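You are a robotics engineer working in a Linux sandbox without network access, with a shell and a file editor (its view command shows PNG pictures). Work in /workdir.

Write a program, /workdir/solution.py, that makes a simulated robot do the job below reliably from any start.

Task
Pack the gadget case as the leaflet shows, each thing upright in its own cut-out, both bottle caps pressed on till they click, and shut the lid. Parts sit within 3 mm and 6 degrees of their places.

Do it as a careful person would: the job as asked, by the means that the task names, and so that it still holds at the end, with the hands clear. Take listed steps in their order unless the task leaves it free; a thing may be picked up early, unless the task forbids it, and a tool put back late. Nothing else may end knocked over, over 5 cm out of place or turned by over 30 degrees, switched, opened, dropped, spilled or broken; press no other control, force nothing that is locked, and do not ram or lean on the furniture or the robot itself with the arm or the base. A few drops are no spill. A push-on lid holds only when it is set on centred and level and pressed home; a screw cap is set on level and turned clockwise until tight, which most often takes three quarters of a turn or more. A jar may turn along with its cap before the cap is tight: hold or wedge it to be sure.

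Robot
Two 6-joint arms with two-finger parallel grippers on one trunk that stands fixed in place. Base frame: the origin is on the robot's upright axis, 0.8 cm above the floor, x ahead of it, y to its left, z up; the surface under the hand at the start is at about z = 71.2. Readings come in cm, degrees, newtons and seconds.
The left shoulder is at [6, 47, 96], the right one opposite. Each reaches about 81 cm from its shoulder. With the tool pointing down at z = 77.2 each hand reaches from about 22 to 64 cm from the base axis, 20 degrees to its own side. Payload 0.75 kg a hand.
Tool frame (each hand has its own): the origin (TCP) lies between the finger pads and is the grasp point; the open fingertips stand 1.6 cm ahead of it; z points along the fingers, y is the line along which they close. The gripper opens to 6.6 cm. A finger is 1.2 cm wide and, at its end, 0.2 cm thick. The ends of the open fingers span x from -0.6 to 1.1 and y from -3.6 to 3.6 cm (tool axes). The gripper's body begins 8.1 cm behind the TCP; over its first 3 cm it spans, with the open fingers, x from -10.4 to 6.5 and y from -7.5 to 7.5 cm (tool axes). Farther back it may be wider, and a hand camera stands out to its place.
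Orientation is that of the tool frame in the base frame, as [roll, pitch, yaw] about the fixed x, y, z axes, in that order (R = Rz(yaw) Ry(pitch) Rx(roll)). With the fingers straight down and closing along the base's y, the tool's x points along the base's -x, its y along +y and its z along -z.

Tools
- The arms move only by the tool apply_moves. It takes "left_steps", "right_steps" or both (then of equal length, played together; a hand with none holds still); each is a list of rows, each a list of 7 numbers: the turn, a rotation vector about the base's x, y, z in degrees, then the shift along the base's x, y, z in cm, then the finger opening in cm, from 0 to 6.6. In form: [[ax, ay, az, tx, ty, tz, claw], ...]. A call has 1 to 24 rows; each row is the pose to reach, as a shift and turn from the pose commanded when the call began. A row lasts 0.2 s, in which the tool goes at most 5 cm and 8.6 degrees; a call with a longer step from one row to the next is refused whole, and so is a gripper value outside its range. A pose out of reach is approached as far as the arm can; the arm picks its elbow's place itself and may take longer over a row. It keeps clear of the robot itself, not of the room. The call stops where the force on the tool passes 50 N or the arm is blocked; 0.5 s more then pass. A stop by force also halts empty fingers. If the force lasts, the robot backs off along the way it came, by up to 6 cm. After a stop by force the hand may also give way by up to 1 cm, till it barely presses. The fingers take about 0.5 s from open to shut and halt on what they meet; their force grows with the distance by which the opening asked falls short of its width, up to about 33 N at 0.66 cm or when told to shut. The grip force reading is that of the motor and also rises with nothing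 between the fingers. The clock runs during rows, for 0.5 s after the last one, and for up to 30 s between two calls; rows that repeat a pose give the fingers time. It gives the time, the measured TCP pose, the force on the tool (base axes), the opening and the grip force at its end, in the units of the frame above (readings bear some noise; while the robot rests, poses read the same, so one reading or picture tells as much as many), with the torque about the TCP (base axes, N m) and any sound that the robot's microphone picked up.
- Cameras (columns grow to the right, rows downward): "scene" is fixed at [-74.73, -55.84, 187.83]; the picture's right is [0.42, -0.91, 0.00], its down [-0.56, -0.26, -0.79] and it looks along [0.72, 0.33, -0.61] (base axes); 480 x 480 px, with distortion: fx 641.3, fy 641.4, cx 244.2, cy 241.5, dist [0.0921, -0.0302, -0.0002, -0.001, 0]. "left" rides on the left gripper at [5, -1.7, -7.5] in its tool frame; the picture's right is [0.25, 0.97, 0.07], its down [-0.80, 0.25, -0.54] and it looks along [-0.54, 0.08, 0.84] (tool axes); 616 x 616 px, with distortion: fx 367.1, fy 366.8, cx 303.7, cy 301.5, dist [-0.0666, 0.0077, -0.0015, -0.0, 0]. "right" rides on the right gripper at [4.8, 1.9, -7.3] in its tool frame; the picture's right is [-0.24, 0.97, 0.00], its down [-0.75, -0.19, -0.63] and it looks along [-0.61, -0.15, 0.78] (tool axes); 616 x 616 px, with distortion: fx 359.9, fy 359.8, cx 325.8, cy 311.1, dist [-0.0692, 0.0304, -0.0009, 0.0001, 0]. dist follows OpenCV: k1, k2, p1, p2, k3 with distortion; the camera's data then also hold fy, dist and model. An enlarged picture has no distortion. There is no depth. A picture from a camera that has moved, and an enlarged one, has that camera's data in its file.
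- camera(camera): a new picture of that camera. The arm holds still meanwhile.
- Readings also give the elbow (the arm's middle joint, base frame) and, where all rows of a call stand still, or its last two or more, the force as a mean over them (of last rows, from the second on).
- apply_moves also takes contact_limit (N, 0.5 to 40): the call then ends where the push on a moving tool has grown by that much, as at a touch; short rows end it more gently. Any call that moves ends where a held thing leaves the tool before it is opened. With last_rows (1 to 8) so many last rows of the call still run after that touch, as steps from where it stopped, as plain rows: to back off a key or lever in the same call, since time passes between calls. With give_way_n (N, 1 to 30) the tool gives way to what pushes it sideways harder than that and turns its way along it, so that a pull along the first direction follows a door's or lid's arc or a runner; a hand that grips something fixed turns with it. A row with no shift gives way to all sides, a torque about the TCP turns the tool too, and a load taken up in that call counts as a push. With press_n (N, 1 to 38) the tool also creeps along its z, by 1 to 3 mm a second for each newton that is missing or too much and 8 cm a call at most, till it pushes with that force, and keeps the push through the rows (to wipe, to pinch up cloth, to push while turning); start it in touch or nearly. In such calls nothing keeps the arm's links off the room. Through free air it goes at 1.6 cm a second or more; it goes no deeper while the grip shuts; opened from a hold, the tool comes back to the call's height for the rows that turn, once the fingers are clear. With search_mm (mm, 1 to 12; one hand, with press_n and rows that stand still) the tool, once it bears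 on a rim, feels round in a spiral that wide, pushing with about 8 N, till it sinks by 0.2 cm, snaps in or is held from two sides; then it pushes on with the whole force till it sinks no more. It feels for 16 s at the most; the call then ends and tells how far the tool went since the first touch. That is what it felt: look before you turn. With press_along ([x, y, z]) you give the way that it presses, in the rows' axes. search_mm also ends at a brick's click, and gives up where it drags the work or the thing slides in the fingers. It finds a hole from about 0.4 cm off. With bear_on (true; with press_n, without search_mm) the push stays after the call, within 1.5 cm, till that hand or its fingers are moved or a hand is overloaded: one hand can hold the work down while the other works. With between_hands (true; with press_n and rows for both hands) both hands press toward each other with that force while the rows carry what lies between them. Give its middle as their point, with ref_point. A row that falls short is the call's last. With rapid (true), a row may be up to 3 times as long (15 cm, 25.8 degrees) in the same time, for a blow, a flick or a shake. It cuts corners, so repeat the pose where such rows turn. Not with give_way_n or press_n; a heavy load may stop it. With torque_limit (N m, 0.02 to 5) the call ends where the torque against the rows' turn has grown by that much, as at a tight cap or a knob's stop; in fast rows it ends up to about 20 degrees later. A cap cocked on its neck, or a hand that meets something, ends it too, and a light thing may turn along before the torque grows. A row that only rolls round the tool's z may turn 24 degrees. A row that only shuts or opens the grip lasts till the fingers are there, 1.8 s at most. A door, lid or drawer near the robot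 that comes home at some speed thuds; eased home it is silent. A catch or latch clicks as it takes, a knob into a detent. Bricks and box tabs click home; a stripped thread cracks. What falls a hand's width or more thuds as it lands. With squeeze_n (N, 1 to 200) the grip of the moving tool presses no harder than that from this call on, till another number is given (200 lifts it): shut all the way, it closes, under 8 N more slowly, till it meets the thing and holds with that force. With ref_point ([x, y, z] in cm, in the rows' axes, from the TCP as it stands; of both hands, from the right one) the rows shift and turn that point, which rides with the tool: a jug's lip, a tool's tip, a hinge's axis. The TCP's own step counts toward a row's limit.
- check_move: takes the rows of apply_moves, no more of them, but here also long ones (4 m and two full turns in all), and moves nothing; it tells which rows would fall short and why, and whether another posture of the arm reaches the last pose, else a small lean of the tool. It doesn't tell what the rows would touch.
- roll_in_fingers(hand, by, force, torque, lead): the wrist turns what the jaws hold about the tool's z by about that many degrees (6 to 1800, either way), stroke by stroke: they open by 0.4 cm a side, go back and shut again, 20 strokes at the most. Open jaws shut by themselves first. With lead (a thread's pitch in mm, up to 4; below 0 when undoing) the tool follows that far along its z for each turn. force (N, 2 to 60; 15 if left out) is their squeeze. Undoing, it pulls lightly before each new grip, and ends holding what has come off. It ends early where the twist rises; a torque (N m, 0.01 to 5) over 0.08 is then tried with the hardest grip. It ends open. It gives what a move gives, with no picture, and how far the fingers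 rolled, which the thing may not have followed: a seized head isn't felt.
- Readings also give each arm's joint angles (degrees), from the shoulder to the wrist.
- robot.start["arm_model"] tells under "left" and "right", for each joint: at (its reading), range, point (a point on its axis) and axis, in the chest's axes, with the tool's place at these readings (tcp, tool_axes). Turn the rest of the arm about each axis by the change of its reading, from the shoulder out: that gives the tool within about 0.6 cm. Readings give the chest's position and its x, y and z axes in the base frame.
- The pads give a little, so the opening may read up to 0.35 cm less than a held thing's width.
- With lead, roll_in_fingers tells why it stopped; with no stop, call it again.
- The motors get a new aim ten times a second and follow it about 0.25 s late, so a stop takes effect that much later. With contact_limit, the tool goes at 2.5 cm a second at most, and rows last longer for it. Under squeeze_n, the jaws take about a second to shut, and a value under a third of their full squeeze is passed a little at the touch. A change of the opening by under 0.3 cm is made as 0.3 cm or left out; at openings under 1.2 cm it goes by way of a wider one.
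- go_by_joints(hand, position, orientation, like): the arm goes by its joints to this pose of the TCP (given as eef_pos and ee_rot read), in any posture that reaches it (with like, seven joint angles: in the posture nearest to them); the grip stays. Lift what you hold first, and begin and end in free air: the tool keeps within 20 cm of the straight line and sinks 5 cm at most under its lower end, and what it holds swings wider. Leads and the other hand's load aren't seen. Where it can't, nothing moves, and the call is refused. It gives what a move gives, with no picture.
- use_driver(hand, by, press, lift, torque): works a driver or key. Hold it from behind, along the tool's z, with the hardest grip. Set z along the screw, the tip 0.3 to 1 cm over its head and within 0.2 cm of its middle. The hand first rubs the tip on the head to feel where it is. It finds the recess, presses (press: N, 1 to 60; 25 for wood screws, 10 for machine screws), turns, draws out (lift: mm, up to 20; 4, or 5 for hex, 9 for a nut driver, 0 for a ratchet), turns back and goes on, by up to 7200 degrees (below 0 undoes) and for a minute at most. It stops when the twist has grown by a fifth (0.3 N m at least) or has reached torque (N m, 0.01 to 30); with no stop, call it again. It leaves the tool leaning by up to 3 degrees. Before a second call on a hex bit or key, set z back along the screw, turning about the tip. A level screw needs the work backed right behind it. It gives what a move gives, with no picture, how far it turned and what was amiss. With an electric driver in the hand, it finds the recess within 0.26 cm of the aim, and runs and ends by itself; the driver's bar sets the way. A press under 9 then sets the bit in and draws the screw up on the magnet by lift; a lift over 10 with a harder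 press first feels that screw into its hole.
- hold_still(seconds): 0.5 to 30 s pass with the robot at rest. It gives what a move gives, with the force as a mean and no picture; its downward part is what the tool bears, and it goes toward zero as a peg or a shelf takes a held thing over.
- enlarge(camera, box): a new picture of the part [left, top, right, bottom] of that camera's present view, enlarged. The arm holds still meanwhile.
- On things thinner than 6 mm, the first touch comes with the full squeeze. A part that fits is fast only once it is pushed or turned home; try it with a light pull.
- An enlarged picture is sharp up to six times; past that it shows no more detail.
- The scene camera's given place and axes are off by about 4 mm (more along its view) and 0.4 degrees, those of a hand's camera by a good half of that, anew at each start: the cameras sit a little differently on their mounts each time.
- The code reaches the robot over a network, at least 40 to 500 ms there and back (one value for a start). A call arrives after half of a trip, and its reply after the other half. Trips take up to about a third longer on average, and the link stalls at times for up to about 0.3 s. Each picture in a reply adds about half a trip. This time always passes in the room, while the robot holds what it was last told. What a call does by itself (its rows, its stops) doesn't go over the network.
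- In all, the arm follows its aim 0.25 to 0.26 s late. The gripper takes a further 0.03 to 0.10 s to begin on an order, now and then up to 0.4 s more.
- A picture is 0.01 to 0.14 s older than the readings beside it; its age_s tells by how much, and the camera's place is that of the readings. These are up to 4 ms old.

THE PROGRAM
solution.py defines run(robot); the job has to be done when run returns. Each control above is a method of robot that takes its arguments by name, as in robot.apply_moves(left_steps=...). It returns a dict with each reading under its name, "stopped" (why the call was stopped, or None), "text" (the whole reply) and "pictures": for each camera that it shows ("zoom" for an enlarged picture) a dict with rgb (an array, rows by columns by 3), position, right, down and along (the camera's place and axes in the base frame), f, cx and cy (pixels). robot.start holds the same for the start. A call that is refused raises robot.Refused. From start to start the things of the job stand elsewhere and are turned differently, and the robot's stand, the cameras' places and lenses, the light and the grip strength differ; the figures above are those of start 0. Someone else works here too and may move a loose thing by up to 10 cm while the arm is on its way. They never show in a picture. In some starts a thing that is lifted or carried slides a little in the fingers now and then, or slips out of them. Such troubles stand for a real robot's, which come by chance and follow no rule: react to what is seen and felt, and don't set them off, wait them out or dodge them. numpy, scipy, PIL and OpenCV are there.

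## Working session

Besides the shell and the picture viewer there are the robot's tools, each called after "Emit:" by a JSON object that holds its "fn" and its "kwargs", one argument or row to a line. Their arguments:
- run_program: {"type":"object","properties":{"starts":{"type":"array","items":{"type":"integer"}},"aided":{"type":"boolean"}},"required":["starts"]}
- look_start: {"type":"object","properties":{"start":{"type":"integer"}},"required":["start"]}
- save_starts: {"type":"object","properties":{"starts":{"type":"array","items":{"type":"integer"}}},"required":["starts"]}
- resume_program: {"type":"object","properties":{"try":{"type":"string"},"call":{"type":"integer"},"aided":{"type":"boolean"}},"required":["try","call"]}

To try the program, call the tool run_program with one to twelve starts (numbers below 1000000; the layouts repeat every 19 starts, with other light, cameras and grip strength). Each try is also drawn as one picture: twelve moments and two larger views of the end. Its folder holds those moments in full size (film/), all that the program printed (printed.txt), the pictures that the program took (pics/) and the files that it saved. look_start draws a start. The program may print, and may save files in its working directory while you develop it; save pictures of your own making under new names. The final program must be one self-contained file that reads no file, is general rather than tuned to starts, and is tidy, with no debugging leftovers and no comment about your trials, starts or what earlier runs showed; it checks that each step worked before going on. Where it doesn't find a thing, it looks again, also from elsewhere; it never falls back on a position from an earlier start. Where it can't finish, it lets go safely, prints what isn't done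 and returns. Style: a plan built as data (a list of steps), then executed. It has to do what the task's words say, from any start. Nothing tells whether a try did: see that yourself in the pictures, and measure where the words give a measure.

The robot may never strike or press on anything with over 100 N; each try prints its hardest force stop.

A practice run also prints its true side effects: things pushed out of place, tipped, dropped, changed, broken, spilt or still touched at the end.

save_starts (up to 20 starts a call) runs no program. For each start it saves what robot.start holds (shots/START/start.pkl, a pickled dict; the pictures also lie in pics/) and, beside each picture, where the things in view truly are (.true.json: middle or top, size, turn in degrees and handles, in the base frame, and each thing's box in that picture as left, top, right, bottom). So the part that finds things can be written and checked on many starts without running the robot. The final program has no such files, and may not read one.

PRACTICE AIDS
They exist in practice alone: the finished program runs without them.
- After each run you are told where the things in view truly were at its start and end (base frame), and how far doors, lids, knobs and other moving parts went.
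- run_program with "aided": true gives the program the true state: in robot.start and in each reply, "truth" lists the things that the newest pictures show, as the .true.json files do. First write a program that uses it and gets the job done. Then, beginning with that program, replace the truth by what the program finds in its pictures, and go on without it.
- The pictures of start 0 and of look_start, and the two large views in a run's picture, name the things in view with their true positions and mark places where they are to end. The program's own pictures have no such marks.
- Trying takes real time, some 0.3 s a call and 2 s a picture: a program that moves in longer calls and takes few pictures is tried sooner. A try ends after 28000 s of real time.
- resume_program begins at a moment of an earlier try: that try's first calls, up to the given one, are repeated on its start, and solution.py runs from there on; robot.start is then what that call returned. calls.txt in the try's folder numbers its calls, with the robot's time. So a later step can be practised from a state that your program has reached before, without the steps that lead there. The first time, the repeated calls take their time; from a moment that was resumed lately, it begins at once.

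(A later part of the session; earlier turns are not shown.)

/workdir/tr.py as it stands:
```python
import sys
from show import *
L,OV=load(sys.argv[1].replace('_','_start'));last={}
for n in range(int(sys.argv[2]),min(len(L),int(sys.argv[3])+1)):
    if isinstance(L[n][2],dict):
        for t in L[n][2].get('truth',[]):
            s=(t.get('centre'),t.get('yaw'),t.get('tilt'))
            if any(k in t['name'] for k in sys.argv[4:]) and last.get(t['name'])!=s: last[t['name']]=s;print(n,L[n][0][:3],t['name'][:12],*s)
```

```bash
cd /workdir && cat src/h_job.py src/z_run.py
```

```text
# ---------------------------------------------------------------- handling the things

FIRMEST = 43
LID_DRAWN = 70


class Packer:
    """Carries out the steps of the plan."""

    def __init__(self, robot):
        self.scene, self.moved_aside = Scene(robot), set()

    def look_round(self):
        scene = self.scene
        for arm in scene.arms:
            arm.take_aim(max(2, 100 - arm.reading[2, 3]))
        for arm in scene.arms:
            arm.swing(scene.home(arm))
        scene.survey()

    def perch(self, arm, tool, claw=0.):
        """Goes to above a pose of the tool, just over the tops of the things, and looks."""
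        rise = max(3, self.scene.bed + TALLEST + ROOM - arm.lowest(tool))
        self.scene.travel(arm, arm.solve(raised(tool, rise)), claw)
        return arm.look()

    def pick_up(self, thing, grasp):
        scene, arm = self.scene, grasp.arm
        opening = min(WIDE_OPEN, grasp.width + 1.08 * grasp.play)
        planned = thing.pose @ grasp.tool

        def goal_in(view):
            if not scene.shows(view, thing):
                thing.put(None)
                raise Trouble(f"the {thing.name} is not where it was")
            if thing.is_packed or norm(untwist(inv(planned) @ thing.pose @ grasp.tool)[3:]) > 0.3:
                raise Trouble(f"the {thing.name} lies another way than it seemed")
            return thing.pose @ grasp.tool

        goal = goal_in(self.perch(arm, planned, opening))
        hover = thing.at(thing.handle.points)[:, 2].max() + 0.9 - arm.lowest(goal)
        arm.glide(backed(goal, hover))
        goal = goal_in(arm.look())
        arm.glide(backed(goal, hover - 0.3), goal, speed=4)
        arm.shut(7 if thing.is_soft else 200)
        if not 0.8 * grasp.width - 0.35 < arm.opening < grasp.width + 0.2 + 0.1 * scene.whim:
            arm.open(opening)
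            raise Trouble(f"the fingers did not close on the {thing.name}")
        pads = pose(*Fingers.PAD)
        miss = untwist(inv(arm.pose @ pads) @ goal @ pads) * (1, 0, 1, 0, 1, 0)
        arm.load, arm.hold, thing.was_dropped = thing, pads @ twist(miss) @ inv(grasp.tool @ pads), False
        thing.put(arm.pose @ arm.hold, arm)
        try:
            scene.rise(arm)
        except Trouble:
            if arm.load and norm((arm.pose - goal)[:3, 3]) < 2:
                arm.release(arm.pose @ arm.hold)
            raise

    def set_down(self, thing, stop):
        scene, arm = self.scene, thing.parent
        is_seat, hover = stop.depth > 0.5, stop.depth * Body.scale + 1
        # The insert comes down nearer to the divider than to the front wall, which is the higher.
        back = 0.25 * (is_seat and thing.is_soft)

        def goal(x=0., y=0., z=0.):
            return pose(*scene.case.pose[:3, :3] @ (x, y, z)) @ stop.pose @ inv(thing.local)

        def take_in(view):
            is_seen = scene.shows_load(view)
            if stop.holder:
                scene.check_case(view)
            return is_seen

        def stir(radius):
            turn = np.linspace(0, 4 * math.pi, 23)
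            circles = radius * np.sqrt(np.sin(turn / 4)) * np.exp(1j * turn) + np.linspace(back, 0, 23)
            arm.follow(arm.path([goal(at.real, at.imag, -0.1) for at in circles]), arm.push)

        is_seen = take_in(self.perch(arm, goal()))
        arm.glide(goal(z=hover), speed=5)
        if not (take_in(arm.look()) or is_seen or scene.whim > 1):
            raise Trouble(f"the {thing.name} is not seen in the fingers")
        arm.heard_click = False
        arm.glide(goal(back, z=hover - 0.4), goal(back, z=-0.1), speed=2.5,
                  push=2 if is_seat and not thing.is_soft else 0.7)
        if is_seat and (thing.is_soft or (thing.pose - stop.pose)[2, 3] > 0.35):
            stir(0.5 if thing.is_soft else 0.25)
        high = (thing.pose - stop.pose)[2, 3]
        if high > max(0.5, stop.depth - 1.1) and not arm.heard_click:
            arm.glide(goal(z=hover))
            if thing.has_fallen:
                thing.votes[thing.choice] -= 0.15
            raise Trouble(f"the {thing.name} stays {high:.1f} cm too high")
        arm.release(stop.pose, stop.holder)
        self.inspect(arm, thing, is_seat)

    def inspect(self, arm, thing, is_seat=True):
        """Draws the hand back from a thing, and sees where it is and whether that is its seat."""
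        scene = self.scene
        thing.has_clicked |= arm.heard_click and is_seat
        arm.glide(raised(arm.pose, max(4, scene.bed + TALLEST + ROOM - arm.lowest(arm.pose))), speed=6)
        if thing.has_clicked:
            thing.parent, thing.local = thing.seat.holder, thing.seat.local
            return
        view = arm.look()
        if thing.parent:
            scene.check_case(view)
        expected = thing.pose
        if not scene.shows(view, thing) or is_seat and not thing.is_packed:
            thing.put(expected)
            scene.examine(thing)

    def touch(self, body, point):
        """Sets shut fingers lightly on a point of a body; gives the arm and its tool's pose there."""
        scene = self.scene
        arm, turn = best_touch(scene, [body.at(point)])
        arm.heard_click = False
        view = self.perch(arm, pose(*body.at(point)) @ turn)
        if body.parent:
            scene.check_case(view)
        tool = pose(*body.at(point)) @ turn
        arm.glide(raised(tool, 0.8))
        arm.glide(raised(tool, -0.1), speed=2, push=2)
        return arm, tool

    def nudge(self, thing):
        """Drags a thing a little towards open ground, with the fingertips on its top."""
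        scene, solid, frame = self.scene, thing.solids[0], thing.pose
        relief, middle = Relief(scene, thing), thing.size * (0, 0, 0.5)
        rise = ((solid.support - middle @ FACETS) / np.maximum(frame[2, :3] @ FACETS, 1e-3)).min()
        ways = [pose(yaw=yaw)[:3, 0] for yaw in scene.random.uniform(0, 360, 10)]
        way = min(ways, key=lambda way: relief.resting_heights(frame, frame[:3, 3] + np.outer((1, 2, 3), way)).sum())
        arm, tool = self.touch(thing, middle + rise * frame[2, :3])
        arm.glide(raised(tool, -0.1), pose(*2 * way) @ raised(tool, -0.1), speed=2, push=4)
        thing.put(pose(*way) @ frame)
        thing.put(None)

    def press(self, body, point, firmest):
        """Presses on a point of a body, ever harder, till something clicks."""
        arm, tool = self.touch(body, point)
        for push in range(6, firmest + 6, 4):
            if arm.heard_click or arm.force[2] > firmest or (tool - arm.pose)[2, 3] > 2.5:
                break
            arm.bear_down(push)
        arm.follow([arm.q] * 6, 2)
        return arm

    def carry(self, thing, aside=False):
        """Makes the next move on a thing's way to its seat, or aside; tells whether there is one."""
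        move = best_way(self.scene, thing, aside)[1]
        if move:
            (self.set_down if thing.is_held else self.pick_up)(thing, move)
        return bool(move)

    def make_room(self, thing):
        """Takes up the nearest other thing that stands close by, else shifts a fallen thing itself."""
        def distance(other):
            return norm(skin(other, other.pose)[:, None, :2] - skin(thing, thing.pose)[:, :2], axis=2).min()

        for other in sorted(self.scene.loose(thing, *self.moved_aside), key=lambda o: distance(o) - o.size[2] / 2):
            if distance(other) < 7 and self.carry(other, aside=True):
                self.moved_aside.add(other)
                return
        if thing.has_fallen and self.scene.whim > 0.5:
            self.nudge(thing)
        raise Trouble(f"no arm can take the {thing.name} to its place")

    def advance(self, thing):
        """Takes a thing one move nearer to its seat, once all the others are in order."""
        scene = self.scene
        held = next((arm.load for arm in scene.arms if arm.load), None)
        missing = [other for other in (thing, *scene.things.values()) if other.local is None]
        if held:
            if not (held is thing and self.carry(thing) or self.carry(held, aside=True)):
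                raise Trouble(f"there is no place for the {held.name}")
        elif missing:
            scene.search(missing[0])
        elif thing.is_stuck and scene.random.random() < 0.7:
            self.inspect(self.press(thing, thing.size * (0, 0, 1), 12), thing)
        elif not (any(scene.is_in_case(other) and self.carry(other, aside=True) for other in scene.loose(thing))
                  or self.carry(thing)):
            thing.was_dropped = False
            thing.note_seat()
            if not thing.is_packed:
                self.make_room(thing)

    def persist(self, act, is_done):
        """Acts till the work is done, in a new way after each trouble."""
        scene, reason = self.scene, "it does not stay so"
        scene.whim, self.moved_aside = 0., set()
        for _ in range(40):
            if not is_done() and scene.whim < WILDEST:
                try:
                    act()
                except Trouble as trouble:
                    scene.whim, reason = scene.whim + 0.25, trouble
        scene.whim = 0.
        if not is_done():
            raise Trouble(reason)

    def pack(self, *names):
        """Packs things in this order, but those last that need a relay or are hemmed in."""
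        things = [self.scene.things[name] for name in names]
        while rest := [thing for thing in things if not thing.is_packed]:
            cost = cache(lambda thing: 0 if thing.local is None else best_way(self.scene, thing)[0])
            thing = next((thing for limit in (RELAY_COST + 1, np.inf) for thing in rest
                          if len(rest) > 1 and cost(thing) < limit), rest[0])
            self.persist(lambda: self.advance(thing), lambda: thing.is_packed)

    def press_home(self, name):
        cap = self.scene.things[name]

        def act():
            if cap.is_packed:
                self.inspect(self.press(cap, cap.size * (0, 0, 1), FIRMEST), cap)
                if not cap.has_clicked:
                    raise Trouble(f"the {cap.name} does not click")
            else:
                self.advance(cap)

        self.persist(act, lambda: cap.is_packed and cap.has_clicked)

    def pull_lid(self):
        """Pinches a side wall of the open lid and draws it forward."""
        scene, lid = self.scene, self.scene.lid

        def tool(arm, angle, back=0.):
            point = moved(lid.sized(lid.opened(scene.case.pose, angle)), np.array([-13.5, 13.2 * arm.side, 1]))
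            return pose(*point, heading(scene.case.pose), -82) @ FINGERS_DOWN @ pose(*-Fingers.PAD - (0, 0, back))

        angles = lid.angle + (LID_DRAWN - lid.angle) * eased(20)
        arm = max(scene.arms, key=lambda arm: 20 * scene.whim * scene.random.random()
                  + min(leeway(arm.solve(tool(arm, angle))) for angle in angles))
        scene.travel(arm, arm.solve(tool(arm, lid.angle, 5)), 2.5)
        fit = scene.sight(lid, arm.look(), lid.pose, 0.3, 1)
        if fit.match < SURE or abs(untwist(inv(lid.pose) @ fit.pose)[1]) > 0.7:
            raise Trouble("the lid is not where it was")
        arm.glide(tool(arm, lid.angle), speed=4)
        arm.shut(7)
        arm.follow(arm.path([tool(arm, angle) for angle in angles]))
        arm.open(2)
        arm.glide(tool(arm, LID_DRAWN, 12), speed=5)
        lid.turn_to(scene.case, LID_DRAWN)

    def lower_lid(self):
        """Eases the half shut lid down with the fingertips on its top."""
        scene, lid = self.scene, self.scene.lid
        spot = np.array([-17.6, math.copysign(7, scene.case.pose[1, 3]), 3.8])
        points = [moved(lid.sized(lid.opened(scene.case.pose, angle)), spot)
                  for angle in np.linspace(max(lid.angle, LID_DRAWN) + 4, 2, 22)]
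        arm, turn = best_touch(scene, points)
        scene.travel(arm, arm.solve(raised(pose(*points[0]), 3) @ turn), 0.)
        arm.glide(pose(*points[0]) @ turn)
        arm.heard_click = False
        arm.follow(arm.path([pose(*point) @ turn for point in points]))
        arm.glide(raised(arm.pose, 4))
        lid.has_clicked |= arm.heard_click

    def shut_lid(self):
        scene, lid = self.scene, self.scene.lid

        def act():
            arm = scene.arms[int(scene.case.pose[1, 3] < 0)]
            scene.check_lid(arm)
            if lid.angle > LID_DRAWN + 15:
                self.pull_lid()
            elif lid.angle > 6:
                self.lower_lid()
            elif not lid.has_clicked:
                arm = self.press(lid, np.array([-17.8, arm.side, 3.8]), FIRMEST)
                arm.glide(raised(arm.pose, 4))
                lid.has_clicked = arm.heard_click
                if not lid.has_clicked:
                    raise Trouble("the lid does not click")
                scene.check_lid(arm)

        self.persist(act, lambda: lid.has_clicked and lid.angle <= 6)

    def stand_clear(self):
        for arm in self.scene.arms:
            self.scene.travel(arm, self.scene.home(arm), arm.claw)

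    def let_go(self):
        """Sets down what is held, on a tray or else where the hand is, and stands clear."""
        scene = self.scene
        for arm in scene.arms:
            with suppress(Trouble):
                self.persist(lambda: self.carry(arm.load, aside=True), lambda: not arm.load)
            with suppress(Trouble):
                if arm.load:
                    frame = arm.load.pose
                    rest = Relief(scene, arm.load).resting_heights(frame, frame[None, :3, 3])[0]
                    arm.glide(raised(arm.pose, rest - frame[2, 3]), speed=3, push=1)
                    arm.release(arm.load.pose)
        self.persist(self.stand_clear, lambda: all(abs(arm.q - scene.home(arm)).max() < 5 for arm in scene.arms))
# ---------------------------------------------------------------- the plan

PLAN = [
    (Packer.look_round,),
    (Packer.pack, "battery bank", "mouse", "folding charger", "fast charger"),
    (Packer.pack, "mist bottle", "adaptor", "cologne", "flashlight", "lip balm"),
    (Packer.pack, "blue cap"),
    (Packer.press_home, "blue cap"),
    (Packer.pack, "gold cap"),
    (Packer.press_home, "gold cap"),
    (Packer.pack, "insert"),
    (Packer.pack, "earbud case", "mint tin", "card reader", "cable reel"),
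    (Packer.shut_lid,),
    (Packer.stand_clear,),
]


def run(robot):
    packer = Packer(robot)
    for done, (action, *names) in enumerate(PLAN):
        try:
            action(packer, *names)
        except (Trouble, robot.Refused) as trouble:
            print(f"Stopped because {trouble}. Not done:")
            for action, *names in PLAN[done:]:
                print(" ", action.__name__.replace("_", " "), ", ".join(names))
            with suppress(Trouble, robot.Refused):
                packer.let_go()
            return
```

```bash
cd /workdir && python tr.py 032_60 540 640 "gadget case" insert "card reader"; ls runs/032_start60 | head; grep -n "" runs/032_start60/calls.txt | sed -n 594,604p | cut -c1-200
```

```text
540 cam gadget case [41.3, -9.5, 73.9] -83.0 0
540 cam foam insert [49.7, -42.0, 73.8] 87.0 0
540 cam card reader [30.4, -36.4, 72.8] -142.0 0
597 app gadget case [59.5, -21.3, 75.6] -152.0 11
597 app foam insert [47.7, -48.6, 73.8] 78.0 0
597 app card reader [29.4, -40.2, 72.8] -151.0 0
598 app gadget case [60.5, -19.5, 73.9] -143.0 0
598 app card reader [29.4, -40.2, 72.8] -150.0 0
632 app foam insert [47.7, -48.5, 73.8] 78.0 0
633 app foam insert [47.5, -48.6, 82.7] 78.0 0
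634 app foam insert [44.7, -35.4, 85.8] 155.0 12
635 app foam insert [36.6, -23.7, 74.0] -114.0 3
calls.txt
film
film.png
log.pkl
notes.txt
pics
printed.txt
solution.py
states.pkl
594:594 1804.2 s apply_moves
595:595 1806.7 s apply_moves
596:596 1809.9 s apply_moves
597:597 1814.7 s apply_moves
598:598 1819.8 s apply_moves
599:599 1825.3 s apply_moves
600:600 1830.2 s apply_moves
601:601 1835.1 s apply_moves
602:602 1835.6 s camera
603:603 1840.2 s apply_moves
604:604 1840.7 s camera
```

```bash
cd /workdir && cat off.py rec.py | head -120; cat src/f_scene.py
```

```text
"""offline scene from a recorded run: scene(run,n) at checkpoint n; rview(S,L,n) a recorded view"""
from show import *
def scene(run,n=None):
    run=run.replace('_','_start');L,OV=load(run);ST=pickle.load(open(f'runs/{run}/states.pkl','rb'));n=max(k for k in ST if n is None or k<=n)
    Body_scale,v,A,trays,angle,B=pickle.loads(ST[n][1])
    while 'left_eef_pos' not in L[n][2]: n-=1
    start={**L[n][2],'pictures':{c:{**p,'rgb':cv2.imdecode(p['png'],1)} for c,p in L[0][2]['pictures'].items()}}
    S=Scene(type('R',(),dict(start=start)));Body.scale=Body_scale;S.trays=[Tray(*t) for t in trays];S.lid.angle=angle;S.calibration.values=v[:62]
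    for a,x in zip(S.arms,A): a.mount,a.errors,a.aim,a.claw=x
    S.case.put(B['case'][0]);S.lid.put(B['lid'][0],S.case)
    for k,t in S.things.items():
        if k in B:
            t.put(B[k][0]);t.has_clicked=B[k][2]
            if B[k][1]: t.parent,t.local=t.seat.holder,t.seat.local
    return S,L
def rview(S,L,n):
    a=S.arms[L[n][1]['camera']=='right'];m=n
    while not isinstance(L[m][2],dict) or 'left_eef_pos' not in L[m][2]: m-=1
    a.read(L[m][2]);a.robot=type('R',(),dict(camera=lambda camera:{'pictures':{camera:picture(L,n)}}));v=a.look();v.n=n;return v


# ======== development recorder (not part of the final program)
import pickle as _pk, time as _time, traceback as _tb
np.set_printoptions(suppress=True);_LOG=[];_NOTES=[];_OV={}
def note(*a):
    _NOTES.append('[%d] '%(len(_LOG)-1)+' '.join(str(np.round(x,2)) if isinstance(x,(np.ndarray,float,np.floating)) else str(x) for x in a))
class _Rec:
    def __init__(s,r): s._r=r;s.start=_RESUME or r.start;s.Refused=r.Refused;s._add('start',{},s.start)
    def _add(s,name,kw,r):
        d=dict(r);d['pictures']={c:{**{k:v for k,v in p.items() if k!='rgb'},'png':cv2.imencode('.png',p['rgb'])[1]} for c,p in r.get('pictures',{}).items()}
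        _LOG.append((name,kw,d))
        snd=[l for l in r['text'].split('\n') if l.lower().startswith(('sound','heard')) or 'thud' in l or 'click' in l or 'out of reach' in l] if name!='start' else []
        if snd or r.get('stopped'): note('REPLY',r.get('stopped'),snd)
    def __getattr__(s,name):
        def call(**kw):
            try: r=getattr(s._r,name)(**kw)
            except s._r.Refused as e: _LOG.append((name,kw,str(e)));note('REFUSED',name,e);raise
            s._add(name,kw,r);return r
        return call
_look=Arm.look;_fit=View.fit;_run=run
def _look2(s):
    v=_look(s);v.n=len(_LOG)-1;return v
def _fit2(s,body,guess,cov,others=(),*a,**k):
    f=_fit(s,body,guess,cov,others,*a,**k);d=untwist(inv(guess)@f.pose);n=getattr(s,'n',0)
    note('   fit v%d'%n,body.name,'m%.2f s%.0f'%(f.match,f.seen),(f.pose-guess)[:3,3],np.degrees(d[3:]).round(1))
    e=body.edges(f.pose,s.eye,others);_OV.setdefault(n,[]).append((body.name,f.match,np.float32(s.project(f.pose,e.points)),f.pose,guess,s.camera,Body.scale));return f
def _wrap(cls,name,before=None,after=None):
    f=getattr(cls,name)
    def g(*a,**k):
        if before: before(*a,**k)
        r=f(*a,**k)
        if after: after(r,*a,**k)
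        return r
    setattr(cls,name,g)
import sys as _sys
def _followed(r,a,path,push=0):
    W=a.true_frames(path[-1])[6];p=a.load.local[:3,3] if a.load else Fingers.TIP;R=_LOG[-1][2]
    note(' ',_sys._getframe(2).f_code.co_name[:2],a.name[0],'miss',moved(a.pose,p)-moved(W,p),np.degrees(untwist(a.pose@inv(W))[3:]).round(1),'F',np.round(R[a.name+'_wrist_force']),'w',a.opening,*(['push',push] if push else []))
_wrap(Arm,'follow',after=_followed)
_wrap(Arm,'bear_down',after=lambda r,a,p:note('  bd',a.name[0],'F',np.round(a.force),'push',p))
for _n in ('open','shut'): _wrap(Arm,_n,after=lambda r,a,*x,**k:note('  grip',a.claw,'->',a.opening,_LOG[-1][2][a.name+'_grasp_force']))
_wrap(Packer,'pick_up',before=lambda s,t,g:note('PICK',t.name,g.arm.name,t.pose[:3,3],'w',g.width,'tool z',(t.pose@g.tool)[:3,2],'x',(t.pose@g.tool)[:3,0]))
_wrap(Packer,'set_down',before=lambda s,t,st:note('PUT',t.name,st.holder and st.holder.name,st.local[:3,3],round(heading(st.local)),'depth',st.depth))
def _checkpoint(s,name=''):
    arms=s.scene.arms;r=arms[0].robot
    for a in arms: a.robot=None
    _STATES[len(_LOG)-1]=(name,_pk.dumps((Body.scale,s.scene.calibration.values,[(a.mount,a.errors,a.aim,a.claw) for a in arms],[(t.pose,*np.ptp(t.solids[0].points,axis=0)[:2],np.sign(t.solids[-1].points[0,1])) for t in s.scene.trays],s.scene.lid.angle,{b.name:(b.pose,b.is_packed,b.has_clicked) for b in s.scene.bodies()})))
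    for a in arms: a.robot=r
    note('STEP',name)
_STATES={};_TROUBLES=[]
_wrap(Packer,'persist',before=lambda s,*a:_checkpoint(s,_sys._getframe(2).f_code.co_name))
_PRINT=print
def print(*a):
    if a[0]!=' ': _PRINT(*a)
_wrap(Lid,'turn_to',after=lambda r,s,c,a:note('LID',a))
_wrap(Packer,'press',before=lambda s,b,*a:note('PRESS',b.name))
def _trouble(s,*a): Exception.__init__(s,*a);note('TROUBLE',*a);_TROUBLES.append('%d %s'%(len(_LOG)-1,a[0]))
Trouble.__init__=_trouble
def resume(run,n):
    global _RESUME
    L,_=_pk.load(open(f'/workdir/runs/{run}/log.pkl','rb'));ST=_pk.load(open(f'/workdir/runs/{run}/states.pkl','rb'));st=_pk.loads(ST[max(k for k in ST if k<=n)][1])
    while 'left_eef_pos' not in L[n][2]: n-=1
    _RESUME={**L[n][2],'pictures':{c:{**p,'rgb':cv2.imdecode(p['png'],1)} for c,p in L[0][2]['pictures'].items()}};del L
    def restore(s):
        S=s.scene;Body.scale,v,A,S.trays,S.lid.angle,B=st;S.calibration.values=v[:62];S.trays=[Tray(*t) for t in S.trays]
        for a,x in zip(S.arms,A): a.mount,a.errors,a.aim,a.claw=x
        S.case.put(B['case'][0]);S.lid.put(B['lid'][0],S.case)
        for k,t in S.things.items():
            if k in B:
                t.put(B[k][0]);t.has_clicked=B[k][2] if len(B[k])>2 else k=='gold cap'
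                if B[k][1]: t.parent,t.local=t.seat.holder,t.seat.local
    PLAN[0]=(restore,)
_RESUME=None
_wrap(Arm,'zoom',after=lambda v,*a:setattr(v,'n',len(_LOG)-1))
_wrap(Scene,'examine',before=lambda s,t,*a:note('EXAMINE',t.name,t.pose[:3,3]),after=lambda r,s,t,*a:note('EXAMINED',t.local is not None and (t.pose[:3,3].round(2),round(lean(t.pose)),round(heading(t.pose)),t.is_packed),t.votes))
_wrap(Packer,'nudge',before=lambda s,t:note('NUDGE',t.name))
_wrap(Scene,'search',before=lambda s,t:note('SEARCH',t.name))
Arm.look=_look2;View.fit=_fit2
def run(robot):
    t0=_time.time();c0=_time.process_time()
    try: _run(_Rec(robot))
    except Trouble: pass
    except Exception: print(_tb.format_exc()[-200:]);note(_tb.format_exc())
    print(' | '.join(_TROUBLES)[:700]);_pk.dump(_STATES,open('states.pkl','wb'))
    print('calls',len(_LOG),'pics',sum(l[0]=='camera' for l in _LOG),'real %.0f cpu %.0f mem %d'%(_time.time()-t0,_time.process_time()-c0,__import__('resource').getrusage(0).ru_maxrss/1000))
    _pk.dump((_LOG,_OV),open('log.pkl','wb'));open('notes.txt','w').write('\n'.join(_NOTES)+'\n')
# ---------------------------------------------------------------- knowing where things are

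SURE = 0.42
WILDEST = 3.


def likelier(close, wide):
    """The fit that kept close to what was expected, unless the free one is clearly better."""
    return wide if wide.match > close.match + 0.02 + 0.5 / (wide.seen + 1) else close


class Scene:
    """What is known of the things on the bed, and the looking that keeps it true."""

    def __init__(self, robot):
        self.arms = [Arm(robot, "left"), Arm(robot, "right")]
        self.arms[1].partner, self.arms[0].partner = self.arms
        self.calibration = Calibration(self.arms)
        self.things = make_things()
        self.case, self.lid = make_case(self.things), Lid()
        self.insert = self.things["insert"] = make_insert(self.things)
        self.insert.belongs(self.case, (-4.2, 0, 3.72), 1.3)
        self.things["gold cap"].belongs(self.things["cologne"], (0, 0, 5.28), 1.22)
        self.things["blue cap"].belongs(self.things["mist bottle"], (0, 0, 4.97), 1.23)
        self.case_anchor = None
        self.trays = []
        # Whim grows with each trouble: it gives other ways a turn, and eases the demands.
        self.random, self.whim = np.random.default_rng(0), 0.

    @property
    def bed(self):
        return self.calibration.bed

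    def bodies(self, *left_out):
        return [body for body in (self.case, self.lid, *self.things.values())
                if body.local is not None and body not in left_out]

    def loose(self, *left_out):
        return [thing for thing in self.bodies(self.case, self.lid, *left_out) if not thing.is_packed]

    def is_in_case(self, thing):
        return (abs((inv(self.case.pose) @ thing.pose)[:2, 3]) < self.case.size[:2] / 2 + 1).all()

    def obstacles(self, height, *left_out):
        """The bodies over a floor that lies so high over the bed."""
        return Obstacles(self.bodies(*left_out) + self.trays, self.bed + height)

    def home(self, arm):
        return arm.angles(pose(26, 42 * arm.side, 104) @ FINGERS_DOWN)

    def rise(self, arm):
        """Lifts a hand straight up till it is over the tops of the things."""
        way = self.bed + TALLEST + ROOM - arm.lowest(arm.pose)
        if way > 1.1:
            arm.glide(raised(arm.pose, way))

    def travel(self, arm, goal, claw):
        """Takes an arm to these readings and this opening, the other one out of its way."""
        other = arm.partner
        if abs(other.q - self.home(other)).max() > 5 and abs(goal - self.home(arm)).max() > 5:
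            self.travel(other, self.home(other), other.claw)
        self.rise(arm)
        arm.claw = claw
        for q in route(arm, goal, self.obstacles(TALLEST, arm.load), arm.bulk()):
            arm.swing(q)

    def view_from(self, arm, target, turn=0., slope=20., distance=30., flipped=False):
        """A view of the target from as near the wanted side as the arm can get.

        The sight is turned from the arm's own direction and slopes away from straight down."""
        reach = (target - arm.shoulder[:3, 3])[:2]
        yaw = math.degrees(math.atan2(reach[1], reach[0])) + turn * arm.side
        sight = arm.mount[:3, :3] @ (0, -0.29, 0.957)
        hand = FINGERS_DOWN @ pose(yaw=180 * flipped, pitch=math.degrees(math.asin(-sight[0])))
        obstacles, balls = self.obstacles(TALLEST + 1), arm.balls(WIDE_OPEN) + (0, 0, 0, 1.5)
        changes = product(range(-60, 61, 15), range(-20, 41, 5), range(-8, 13, 4))
        for more_yaw, more_slope, farther in sorted(changes, key=lambda c: norm(np.divide(c, (15, 5, 3)))):
            tool = (pose(*target, yaw + more_yaw, -slope - more_slope) @ hand
                    @ pose(*-arm.mount[:3, 3] - (distance + farther) * sight))
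            q = arm.solve(tool)
            if leeway(q) > 3 and tool[0, 3] > 20 and obstacles.clearance(arm.true_frames(q), balls) > 1:
                self.travel(arm, q, WIDE_OPEN)
                return arm.look()
        raise Trouble(f"the {arm.name} arm finds nowhere to look from")

    def views_of(self, target, distance):
        """Views from three sides, never quite the same ones."""
        arm = self.arms[int(target[1] < 0)]
        sides = self.random.normal(((60, 28), (0, 12), (-55, 25)), (8, 2))
        return (self.view_from(arm, target, turn, slope, distance) for turn, slope in sides)

    def measure_mount(self, arm):
        """Finds where the camera sits on the hand from the fingertips before a light ground."""
        found = []
        for stray in range(1, 13):
            x, y = self.random.normal((39, 24), min(stray, 5))
            arm.open(3 + stray % 2)
            self.travel(arm, arm.angles(pose(x, y * arm.side, 102, pitch=12) @ FINGERS_DOWN), arm.claw)
            view = arm.look()
            view.camera, view.open[4:-4, 4:-4] = arm.mount, 1
            fit = view.fit(Fingers(arm.opening), np.eye(4), spread(np.eye(4), 0.3, 0.03, arm.mount))
            if fit.match > 0.8 - 0.02 * stray:
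                if any(norm((fit.pose - other)[:3, 3]) < 0.1 for other in found):
                    arm.mount = inv(fit.pose) @ arm.mount
                    arm.open(WIDE_OPEN)
                    return
                found.append(fit.pose)
        raise Trouble(f"the {arm.name} camera does not show its fingers")

    def note_case(self, view, fit):
        """Takes in a sighting of the case, and brings the view in line with what was learnt."""
        self.case_anchor = self.case_anchor or self.calibration.new_anchor(fit.pose)
        self.calibration.add(view, self.case, fit, self.case_anchor)
        for _ in range(3):
            self.calibration.improve()
        self.case.put(self.calibration.anchored(self.case_anchor))
        view.camera = view.arm.camera(view.q)

    def search_case(self, view, centre, reach, doubt):
        turns = [pose(z=z, yaw=yaw) for yaw in range(-60, 61, 5) for z in (-doubt, 0, doubt)]
        fits = [view.fit(self.case, guess, spread(guess, 0.5 * doubt + 0.3, (doubt, doubt, 3)), self.bodies(self.case))
                for guess in sweep([view], self.case, turns, centre, reach, 0.8, 4)]
        return max((fit for fit in fits if fit.match > 0.5 and fit.seen > 40),
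                   key=lambda fit: fit.match, default=None)

    def lid_angle(self, views, angles):
        frames = [self.lid.opened(self.case.pose, angle) for angle in angles]
        for view in views:
            view.camera = view.arm.camera(view.q)
        score = [sum(view.scores(frame, self.lid.edges(frame, view.eye), frame[None], 0.3)[0]
                     for view in views) for frame in frames]
        self.lid.turn_to(self.case, angles[np.argmax(score)])

    def calibrate(self, arm):
        """Shows the case to the arm's camera from several sides."""
        self.measure_mount(arm)
        views = []
        for turn, slope, distance, flipped in ((35, 28, 42, False), (50, 35, 24, False),
                                               (0, 30, 26, False), (-30, 25, 28, False),
                                               (45, 12, 28, True), (40, 45, 38, False)):
            known = self.case.local is not None
            centre = self.case.pose[:3, 3] if known else np.array([46, 0, self.bed])
            view = self.view_from(arm, centre - (2, 0, 0), turn, slope, distance if known else 44, flipped)
            fit = None
            if known:
                doubt = 1 if views else 3
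                fit = view.fit(self.case, self.case.pose,
                               spread(self.case.pose, 0.3 * doubt, doubt, arm.true_frames(arm.q)[5]))
            if not (fit and fit.match > 0.5):
                fit = self.search_case(view, centre, 20, 2.5)
                self.case_anchor = None if fit else self.case_anchor
            if fit:
                self.note_case(view, fit)
                views.append(view)
                self.lid_angle(views, np.arange(85, 135.))
        if len(views) < 4:
            raise Trouble(f"the {arm.name} camera does not find the case")

    def near(self, frame, body):
        """The bodies that may hide one at this place."""
        return [other for other in self.bodies(body)
< truncated lines 268-277 >
...   frame = ways[thing.choice]
        thing.put(frame, parent)
        if not thing.is_held:
            thing.note_seat()

    def has_room(self, thing, frame):
        """Whether a thing that stands on a tray there is clear of the other bodies."""
        return all((abs(moved(inv(other.pose), frame[:3, 3]))[:2] > other.size[:2] / 2).any()
                   for other in self.bodies(self.lid, thing))

    def is_taken(self, thing, frame):
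        """Whether the middle of a thing at this pose would lie inside another loose one."""
        middle = moved(thing.sized(frame), thing.size * (0, 0, 0.5))
        return any((moved(inv(other.sized(other.pose)), middle) @ FACETS < other.solids[0].support - 0.1).all()
                   for other in self.loose(thing))

    def merit(self, thing, fits):
        """How well outline, hue and mark suit the thing in some views."""
        match = sum(fit.seen * fit.match * min(1, 0.6 + view.hue_share(thing, fit.pose)) for view, fit in fits)
        marks = [1]
        if thing.mark and not (thing.is_round or thing.has_fallen):
            marks = [view.legible(thing, way) for view, fit in fits for way in thing.ways_round(fit.pose)]
        return (match / (sum(fit.seen for _, fit in fits) + 0.3 * thing.size.sum())
                - max(0, 0.2 - np.nan_to_num(marks).max()))

    def candidates(self, thing, views, centre, reach):
        """Places round the centre where the views agree that the thing stands: (merit, thing, fits)."""
        step = 360 if thing.is_round else 90 / math.ceil(thing.size[0] / 2 + 4)
        turns = [pose(yaw=yaw) for yaw in np.arange(0, 360 if thing is self.insert else 180, step)]
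        grid, found = (0.6 if thing is self.insert else 0.35), []
        for view in views:
            for guess in sweep([view], thing, turns, centre, reach, grid, 3):
                if not self.has_room(thing, guess) or any(
                        merit > 0.6 and norm((fits[0][1].pose - guess)[:3, 3]) < 1 for merit, _, fits in found):
                    continue
                first = view.fit(thing, guess, spread(guess, (grid, grid, 0.05), (0.3, 0.3, 5)))
                if first.match < 0.42:
                    continue
                doubt, others = spread(first.pose, (0.15, 0.15, 0.05), (0.3, 0.3, 1)), self.near(guess, thing)
                fits = [(other, other.fit(thing, first.pose, doubt, others)) for other in views]
                fits = sorted((f for f in fits if f[1].seen), key=lambda f: f[1].match * f[1].seen)
                if fits:
                    found.append((self.merit(thing, fits), thing, fits))
        return found

    def adopt(self, candidates):
        """Notes where the missing things stand, the clearest first."""
        for merit, thing, fits in sorted(candidates, key=lambda entry: -entry[0]):
            if merit > 0.45 and thing.local is None and self.has_room(thing, fits[-1][1].pose):
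                thing.votes, thing.choice = 0, 0
                self.note_thing(thing, fits[-1][1].pose, fits)

    def settle(self, thing, views, guess, shift, turn, rigour=0.):
        """Merit, pose and fits of a thing that lies within so many cm and degrees of the guess.

        Rigour is the weight against it of a mark that ought to show there but does not."""
        doubt = spread(guess, shift, turn, pose(*moved(guess, thing.size * (0, 0, 0.5))))
        frame, fits = locate(views, thing, guess, doubt, self.near(guess, thing))
        mark = np.mean([view.vote(thing, fit.pose) for view, fit in fits])
        sunk = self.bed - 0.15 - moved(thing.sized(frame), thing.points)[:, 2].min()
        return self.merit(thing, fits) + mark * (0.7 if mark > 0 else rigour) - 0.2 * max(0, sunk), frame, fits

    def examine(self, thing, ease=0.):
        """Finds from three sides, enlarged, just how a thing lies; forgets its place if it is not there."""
        case, views = self.case if self.is_in_case(thing) else None, []
        for view in self.views_of(thing.middle, 20 + thing.size.max() / 2):
            if case and (fit := self.sight(case, view, case.pose, 0.2, 0.5)).match > SURE:
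                view.camera = case.pose @ inv(fit.pose) @ view.camera
            views.append(view.arm.zoom(view, thing.at(thing.points)))
        ways = [self.settle(thing, views, way, 0.35, 5, 2) for way in thing.ways_round(thing.pose)]
        thing.votes += 2 * np.array([merit for merit, _, _ in ways])
        thing.choice = np.argmax(thing.votes + [0.06 * frame[2, 2] for _, frame, _ in ways])
        merit, frame, fits = ways[thing.choice]
        thing.put(None)
        if merit > 0.57 - ease / 2 and not self.is_taken(thing, frame):
            self.note_thing(thing, frame, fits, case)

    def find_fallen(self, thing, views, centre, least_merit, ease):
        """Notes where a thing lies that may have come to rest on anything or in a gap, any way up."""
        grid, step, steepest = (0.8, 9, 30) if thing is self.insert else (0.45, 18, 90 * len(thing.solids))
        turns, relief = [], Relief(self, thing, self.random.uniform(0, min(1.2, 20 * ease)))
        for pitch in range(0, steepest + 1, step):
            spins = 1 if thing.is_round or not pitch % 180 else 2 + 2 * round(4 * math.sin(math.radians(pitch)))
            turns += [pose(yaw=yaw, pitch=pitch) @ pose(yaw=spin * 360 / min(2, len(thing.alike)) / spins)
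                      for spin in range(spins) for yaw in range(0, 360, step)]
        seats = [other.seat.pose for body in self.bodies() for other in body.contents
                 if not other.is_packed and (other.size >= thing.size)[:2].all()]
        found = [self.settle(thing, views, guess, 0.2, 3) for guess in seats]
        found += [self.settle(thing, views, guess, grid, step / 2)
                  for guess in sweep(views, thing, turns, centre, 20, grid, 6, relief)]
        for merit, frame, _ in sorted(found, key=lambda entry: -entry[0])[:2]:
            if merit > least_merit - ease / 2 and thing.local is None:
                thing.votes, thing.choice = 0, 0
                thing.put(frame)
                self.examine(thing, ease)

    def survey(self):
        """Calibrates the arms, then finds the things on the trays either side of the case."""
        sides = []
        for arm in self.arms:
            self.calibrate(arm)
            centre = moved(self.case.pose, np.array([-2, 31. * arm.side, Tray.FLOOR]))
            sides.append(([self.view_from(arm, centre, turn, slope, 37)
                           for turn, slope in ((65, 28), (0, 12), (-65, 25))], centre))
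        for view in sides[0][0]:
            view.camera = view.arm.camera(view.q)
        for group in ([self.insert], self.things.values()):
            self.adopt([found for thing in group if thing.local is None for views, centre in sides
                        for found in self.candidates(thing, views, np.r_[centre[:2], self.bed + Tray.FLOOR], 24)])
        self.trays = [self.find_tray(views, centre) for views, centre in sides]

    def find_tray(self, views, centre):
        """The tray round the things near the centre: the four lines that lie best on edges."""
        feet = np.vstack([centre] + [thing.at(thing.points) for thing in self.loose()
                                     if norm(thing.middle - centre) < 30])
        middle = pose(*(feet.min(0) + feet.max(0))[:2] / 2, self.bed + 0.7, heading(self.case.pose))
        line = Edges(np.outer(np.arange(-20, 21), (0, 0.5, 0)), np.array([0, 1, 0]), np.zeros(41), np.ones(41))
        for view in views:
            view.cover(self.case.sized(self.case.pose), [self.case.hull], 5)

        def side(yaw):
            frame = middle @ pose(yaw=yaw)
            ways = max(9, moved(inv(frame), feet)[:, 0].max()) + np.arange(0.4, 9, 0.15)
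            poses = np.array([frame @ pose(way) for way in ways])
            score = sum(view.scores(poses[10], line, poses, 0.25) for view in views) - 0.05 * ways
            return score.max(), ways[score.argmax()]

        yaw = max(range(-35, 36), key=lambda yaw: sum(side(yaw + turn)[0] for turn in range(0, 360, 90)))
        back, left, front, right = (side(yaw + turn)[1] for turn in range(0, 360, 90))
        return Tray(middle @ pose(yaw=yaw) @ pose((back - front) / 2, (left - right) / 2, -0.7),
                    back + front, left + right, views[0].arm.side)

    def sight(self, body, view, guess, shift, turn):
        """The fit of a body that is likely at the guess, else within so many cm and degrees of it."""
        return likelier(*(view.fit(body, guess, view.sway(guess) + share ** 2 * spread(guess, shift, turn),
                                   self.near(guess, body)) for share in (0.15, 1)))

    def check_case(self, view):
        """Brings the case's place up to date, from more views if this one does not show it there."""
        guess, is_open = pose(*self.case.pose[:2, 3], self.bed, heading(self.case.pose)), self.lid.angle > 85
        body = self.case if is_open else Shell(self.case, self.lid, self.lid.angle)
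        fit = self.sight(body, view, guess, (0.4, 0.4, 0.1), (0, 0, 1.5))
        if fit.match > SURE - 0.2 * min(self.whim, 0.75) or fit.seen < 7:
            self.case.put(fit.pose if fit.seen > 10 else self.case.pose)
            return
        (self.find_case if is_open else self.check_lid)(view.arm.partner if view.arm.load else view.arm)
        raise Trouble("the case had to be found again")

    def find_case(self, arm):
        """Looks at the whole of the open case, which may have been moved."""
        centre = np.r_[self.case.pose[:2, 3], self.bed]
        for turn, slope in ((35, 25), (0, 20), (70, 30)):
            fit = self.search_case(self.view_from(arm, centre + (0, 0, 3), turn, slope, 38), centre, 14, 0.3)
            if fit:
                self.case.put(fit.pose)
                return
        self.check_lid(arm)

    def check_lid(self, arm):
        """Finds the case's place and the lid's angle from their outline, seen from two sides."""
        centre = np.r_[self.case.pose[:2, 3], self.bed]
        views = [self.view_from(arm, centre + (0, 0, 8), turn, slope, 40)
                 for turn, slope in self.random.normal(((40, 25), (-20, 35)), (5, 2))]
        turns = [pose(yaw=heading(self.case.pose) + yaw) for yaw in range(-35, 36, 5)]

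        def tried(angle, guess):
            doubt = spread(guess, (0.7, 0.7, 0.03), (0.05, 0.05, 3))
            frame, fits = locate(views, Shell(self.case, self.lid, angle), guess, doubt, ())
            match = sum(fit.match * fit.seen for _, fit in fits) / (20 + sum(fit.seen for _, fit in fits))
            if angle < 62:
                match -= np.mean([view.patchiness(self.lid, self.lid.opened(frame, angle)) for view in views])
            return match, angle, frame

        found = [tried(angle, guess) for angle in range(0, 121, 7)
                 for guess in sweep(views, Shell(self.case, self.lid, angle), turns, centre, 12, 0.8, 1)]
        _, angle, frame = max(found, key=lambda entry: entry[0], default=(0, 0, self.case.pose))
        match, angle, frame = max((tried(near, frame) for near in range(max(0, angle - 5), angle + 6)),
                                  key=lambda entry: entry[0])
        if match < SURE:
            raise Trouble("the case is not to be seen")
        self.case.put(frame)
        self.lid.turn_to(self.case, angle)

    def shows(self, view, thing):
        """Whether the view shows the thing about where it was, or nothing of that place; notes where."""
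        tilt = 3 if thing.parent or thing.has_fallen else 0.2
        fit = self.sight(thing, view, thing.pose, (0.5, 0.5, 0.15 + 0.05 * tilt), (tilt, tilt, 4))
        if self.merit(thing, [(view, fit)]) < SURE:
            return fit.seen < 0.7 * thing.size.sum() and fit.match > SURE or fit.seen < 0.3 * thing.size.sum()
        self.note_thing(thing, fit.pose, [(view, fit)], thing.parent)
        return True

    def shows_load(self, view):
        """Whether the view shows the held thing; notes how it sits in the fingers."""
        arm, thing = view.arm, view.arm.load
        guess, pads = arm.pose @ arm.hold, arm.pose @ pose(*Fingers.PAD)
        close, wide, loose = (view.fit(thing, guess, spread(guess, (slide, 0.08, slide), turns, pads))
                              for slide, turns in ((0.13, (1.5, 2, 2)), (0.5, (1.5, 8, 2)), (0.6, (12, 18, 5))))
        fit = likelier(close, wide)
        fit = loose if loose.match > max(fit.match, SURE + 0.1) + 0.12 else fit
        if fit.match < SURE + 0.1:
            return False
        self.note_thing(thing, fit.pose, [(view, fit)], arm)
        if norm(untwist(inv(arm.hold) @ thing.local) * (1, 1, 1, 3, 3, 3)) > 0.5:
            arm.hold = thing.local
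            raise Trouble(f"the {thing.name} has slid in the fingers")
        return True

    def strike_known(self, views):
        """Takes the known bodies' edges out of the views; forgets things that should show but do not."""
        sightings = {body: [(view, self.sight(body, view, body.pose, (0.5, 0.5, 0.15), (1, 1, 3))) for view in views]
                     for body in (self.case, self.lid, *self.loose())}
        for body, fits in sightings.items():
            if body.seat and sum(fit.seen for _, fit in fits) > 2 * body.size.sum() and self.merit(body, fits) < 0.3:
                body.put(None)
            else:
                for view, fit in fits:
                    view.strike(fit.pose, body.edges(fit.pose, view.eye, self.near(fit.pose, body)))

    def search(self, thing):
        """Looks for a thing, upright or fallen, round where it was last, on the trays and round the case."""
        places = [tray.at(np.array([x, 0, 0])) for tray in self.trays for x in (-7, 7)] + [self.case.middle]
        if thing.last_place is not None:
            last = thing.last_place[:3, 3]
            places = sorted(places + [last], key=lambda place: norm(place - last))
        for ease, has_fallen, place in product(np.linspace(0, 0.25, 6), (thing.has_fallen, not thing.has_fallen), places):
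            centre, thing.has_fallen = np.r_[place[:2], self.bed + Tray.FLOOR], has_fallen
            views = list(self.views_of(centre, 32 - 25 * ease))
            with suppress(Trouble):
                self.check_case(views[1])
            if has_fallen:
                self.find_fallen(thing, views, centre, 0.55, ease)
            self.strike_known(views)
            if not has_fallen:
                self.adopt(self.candidates(thing, views, centre, 16))
                if thing.local is not None and thing.was_dropped:
                    thing.has_fallen, thing.votes, thing.choice = True, 0, 0
                    self.examine(thing, ease)
            elif thing.local is None:
                self.find_fallen(thing, views, centre, 0.45, ease)
            if thing.local is not None:
                return
        self.whim = WILDEST
        raise Trouble(f"the {thing.name} is not to be found")
```

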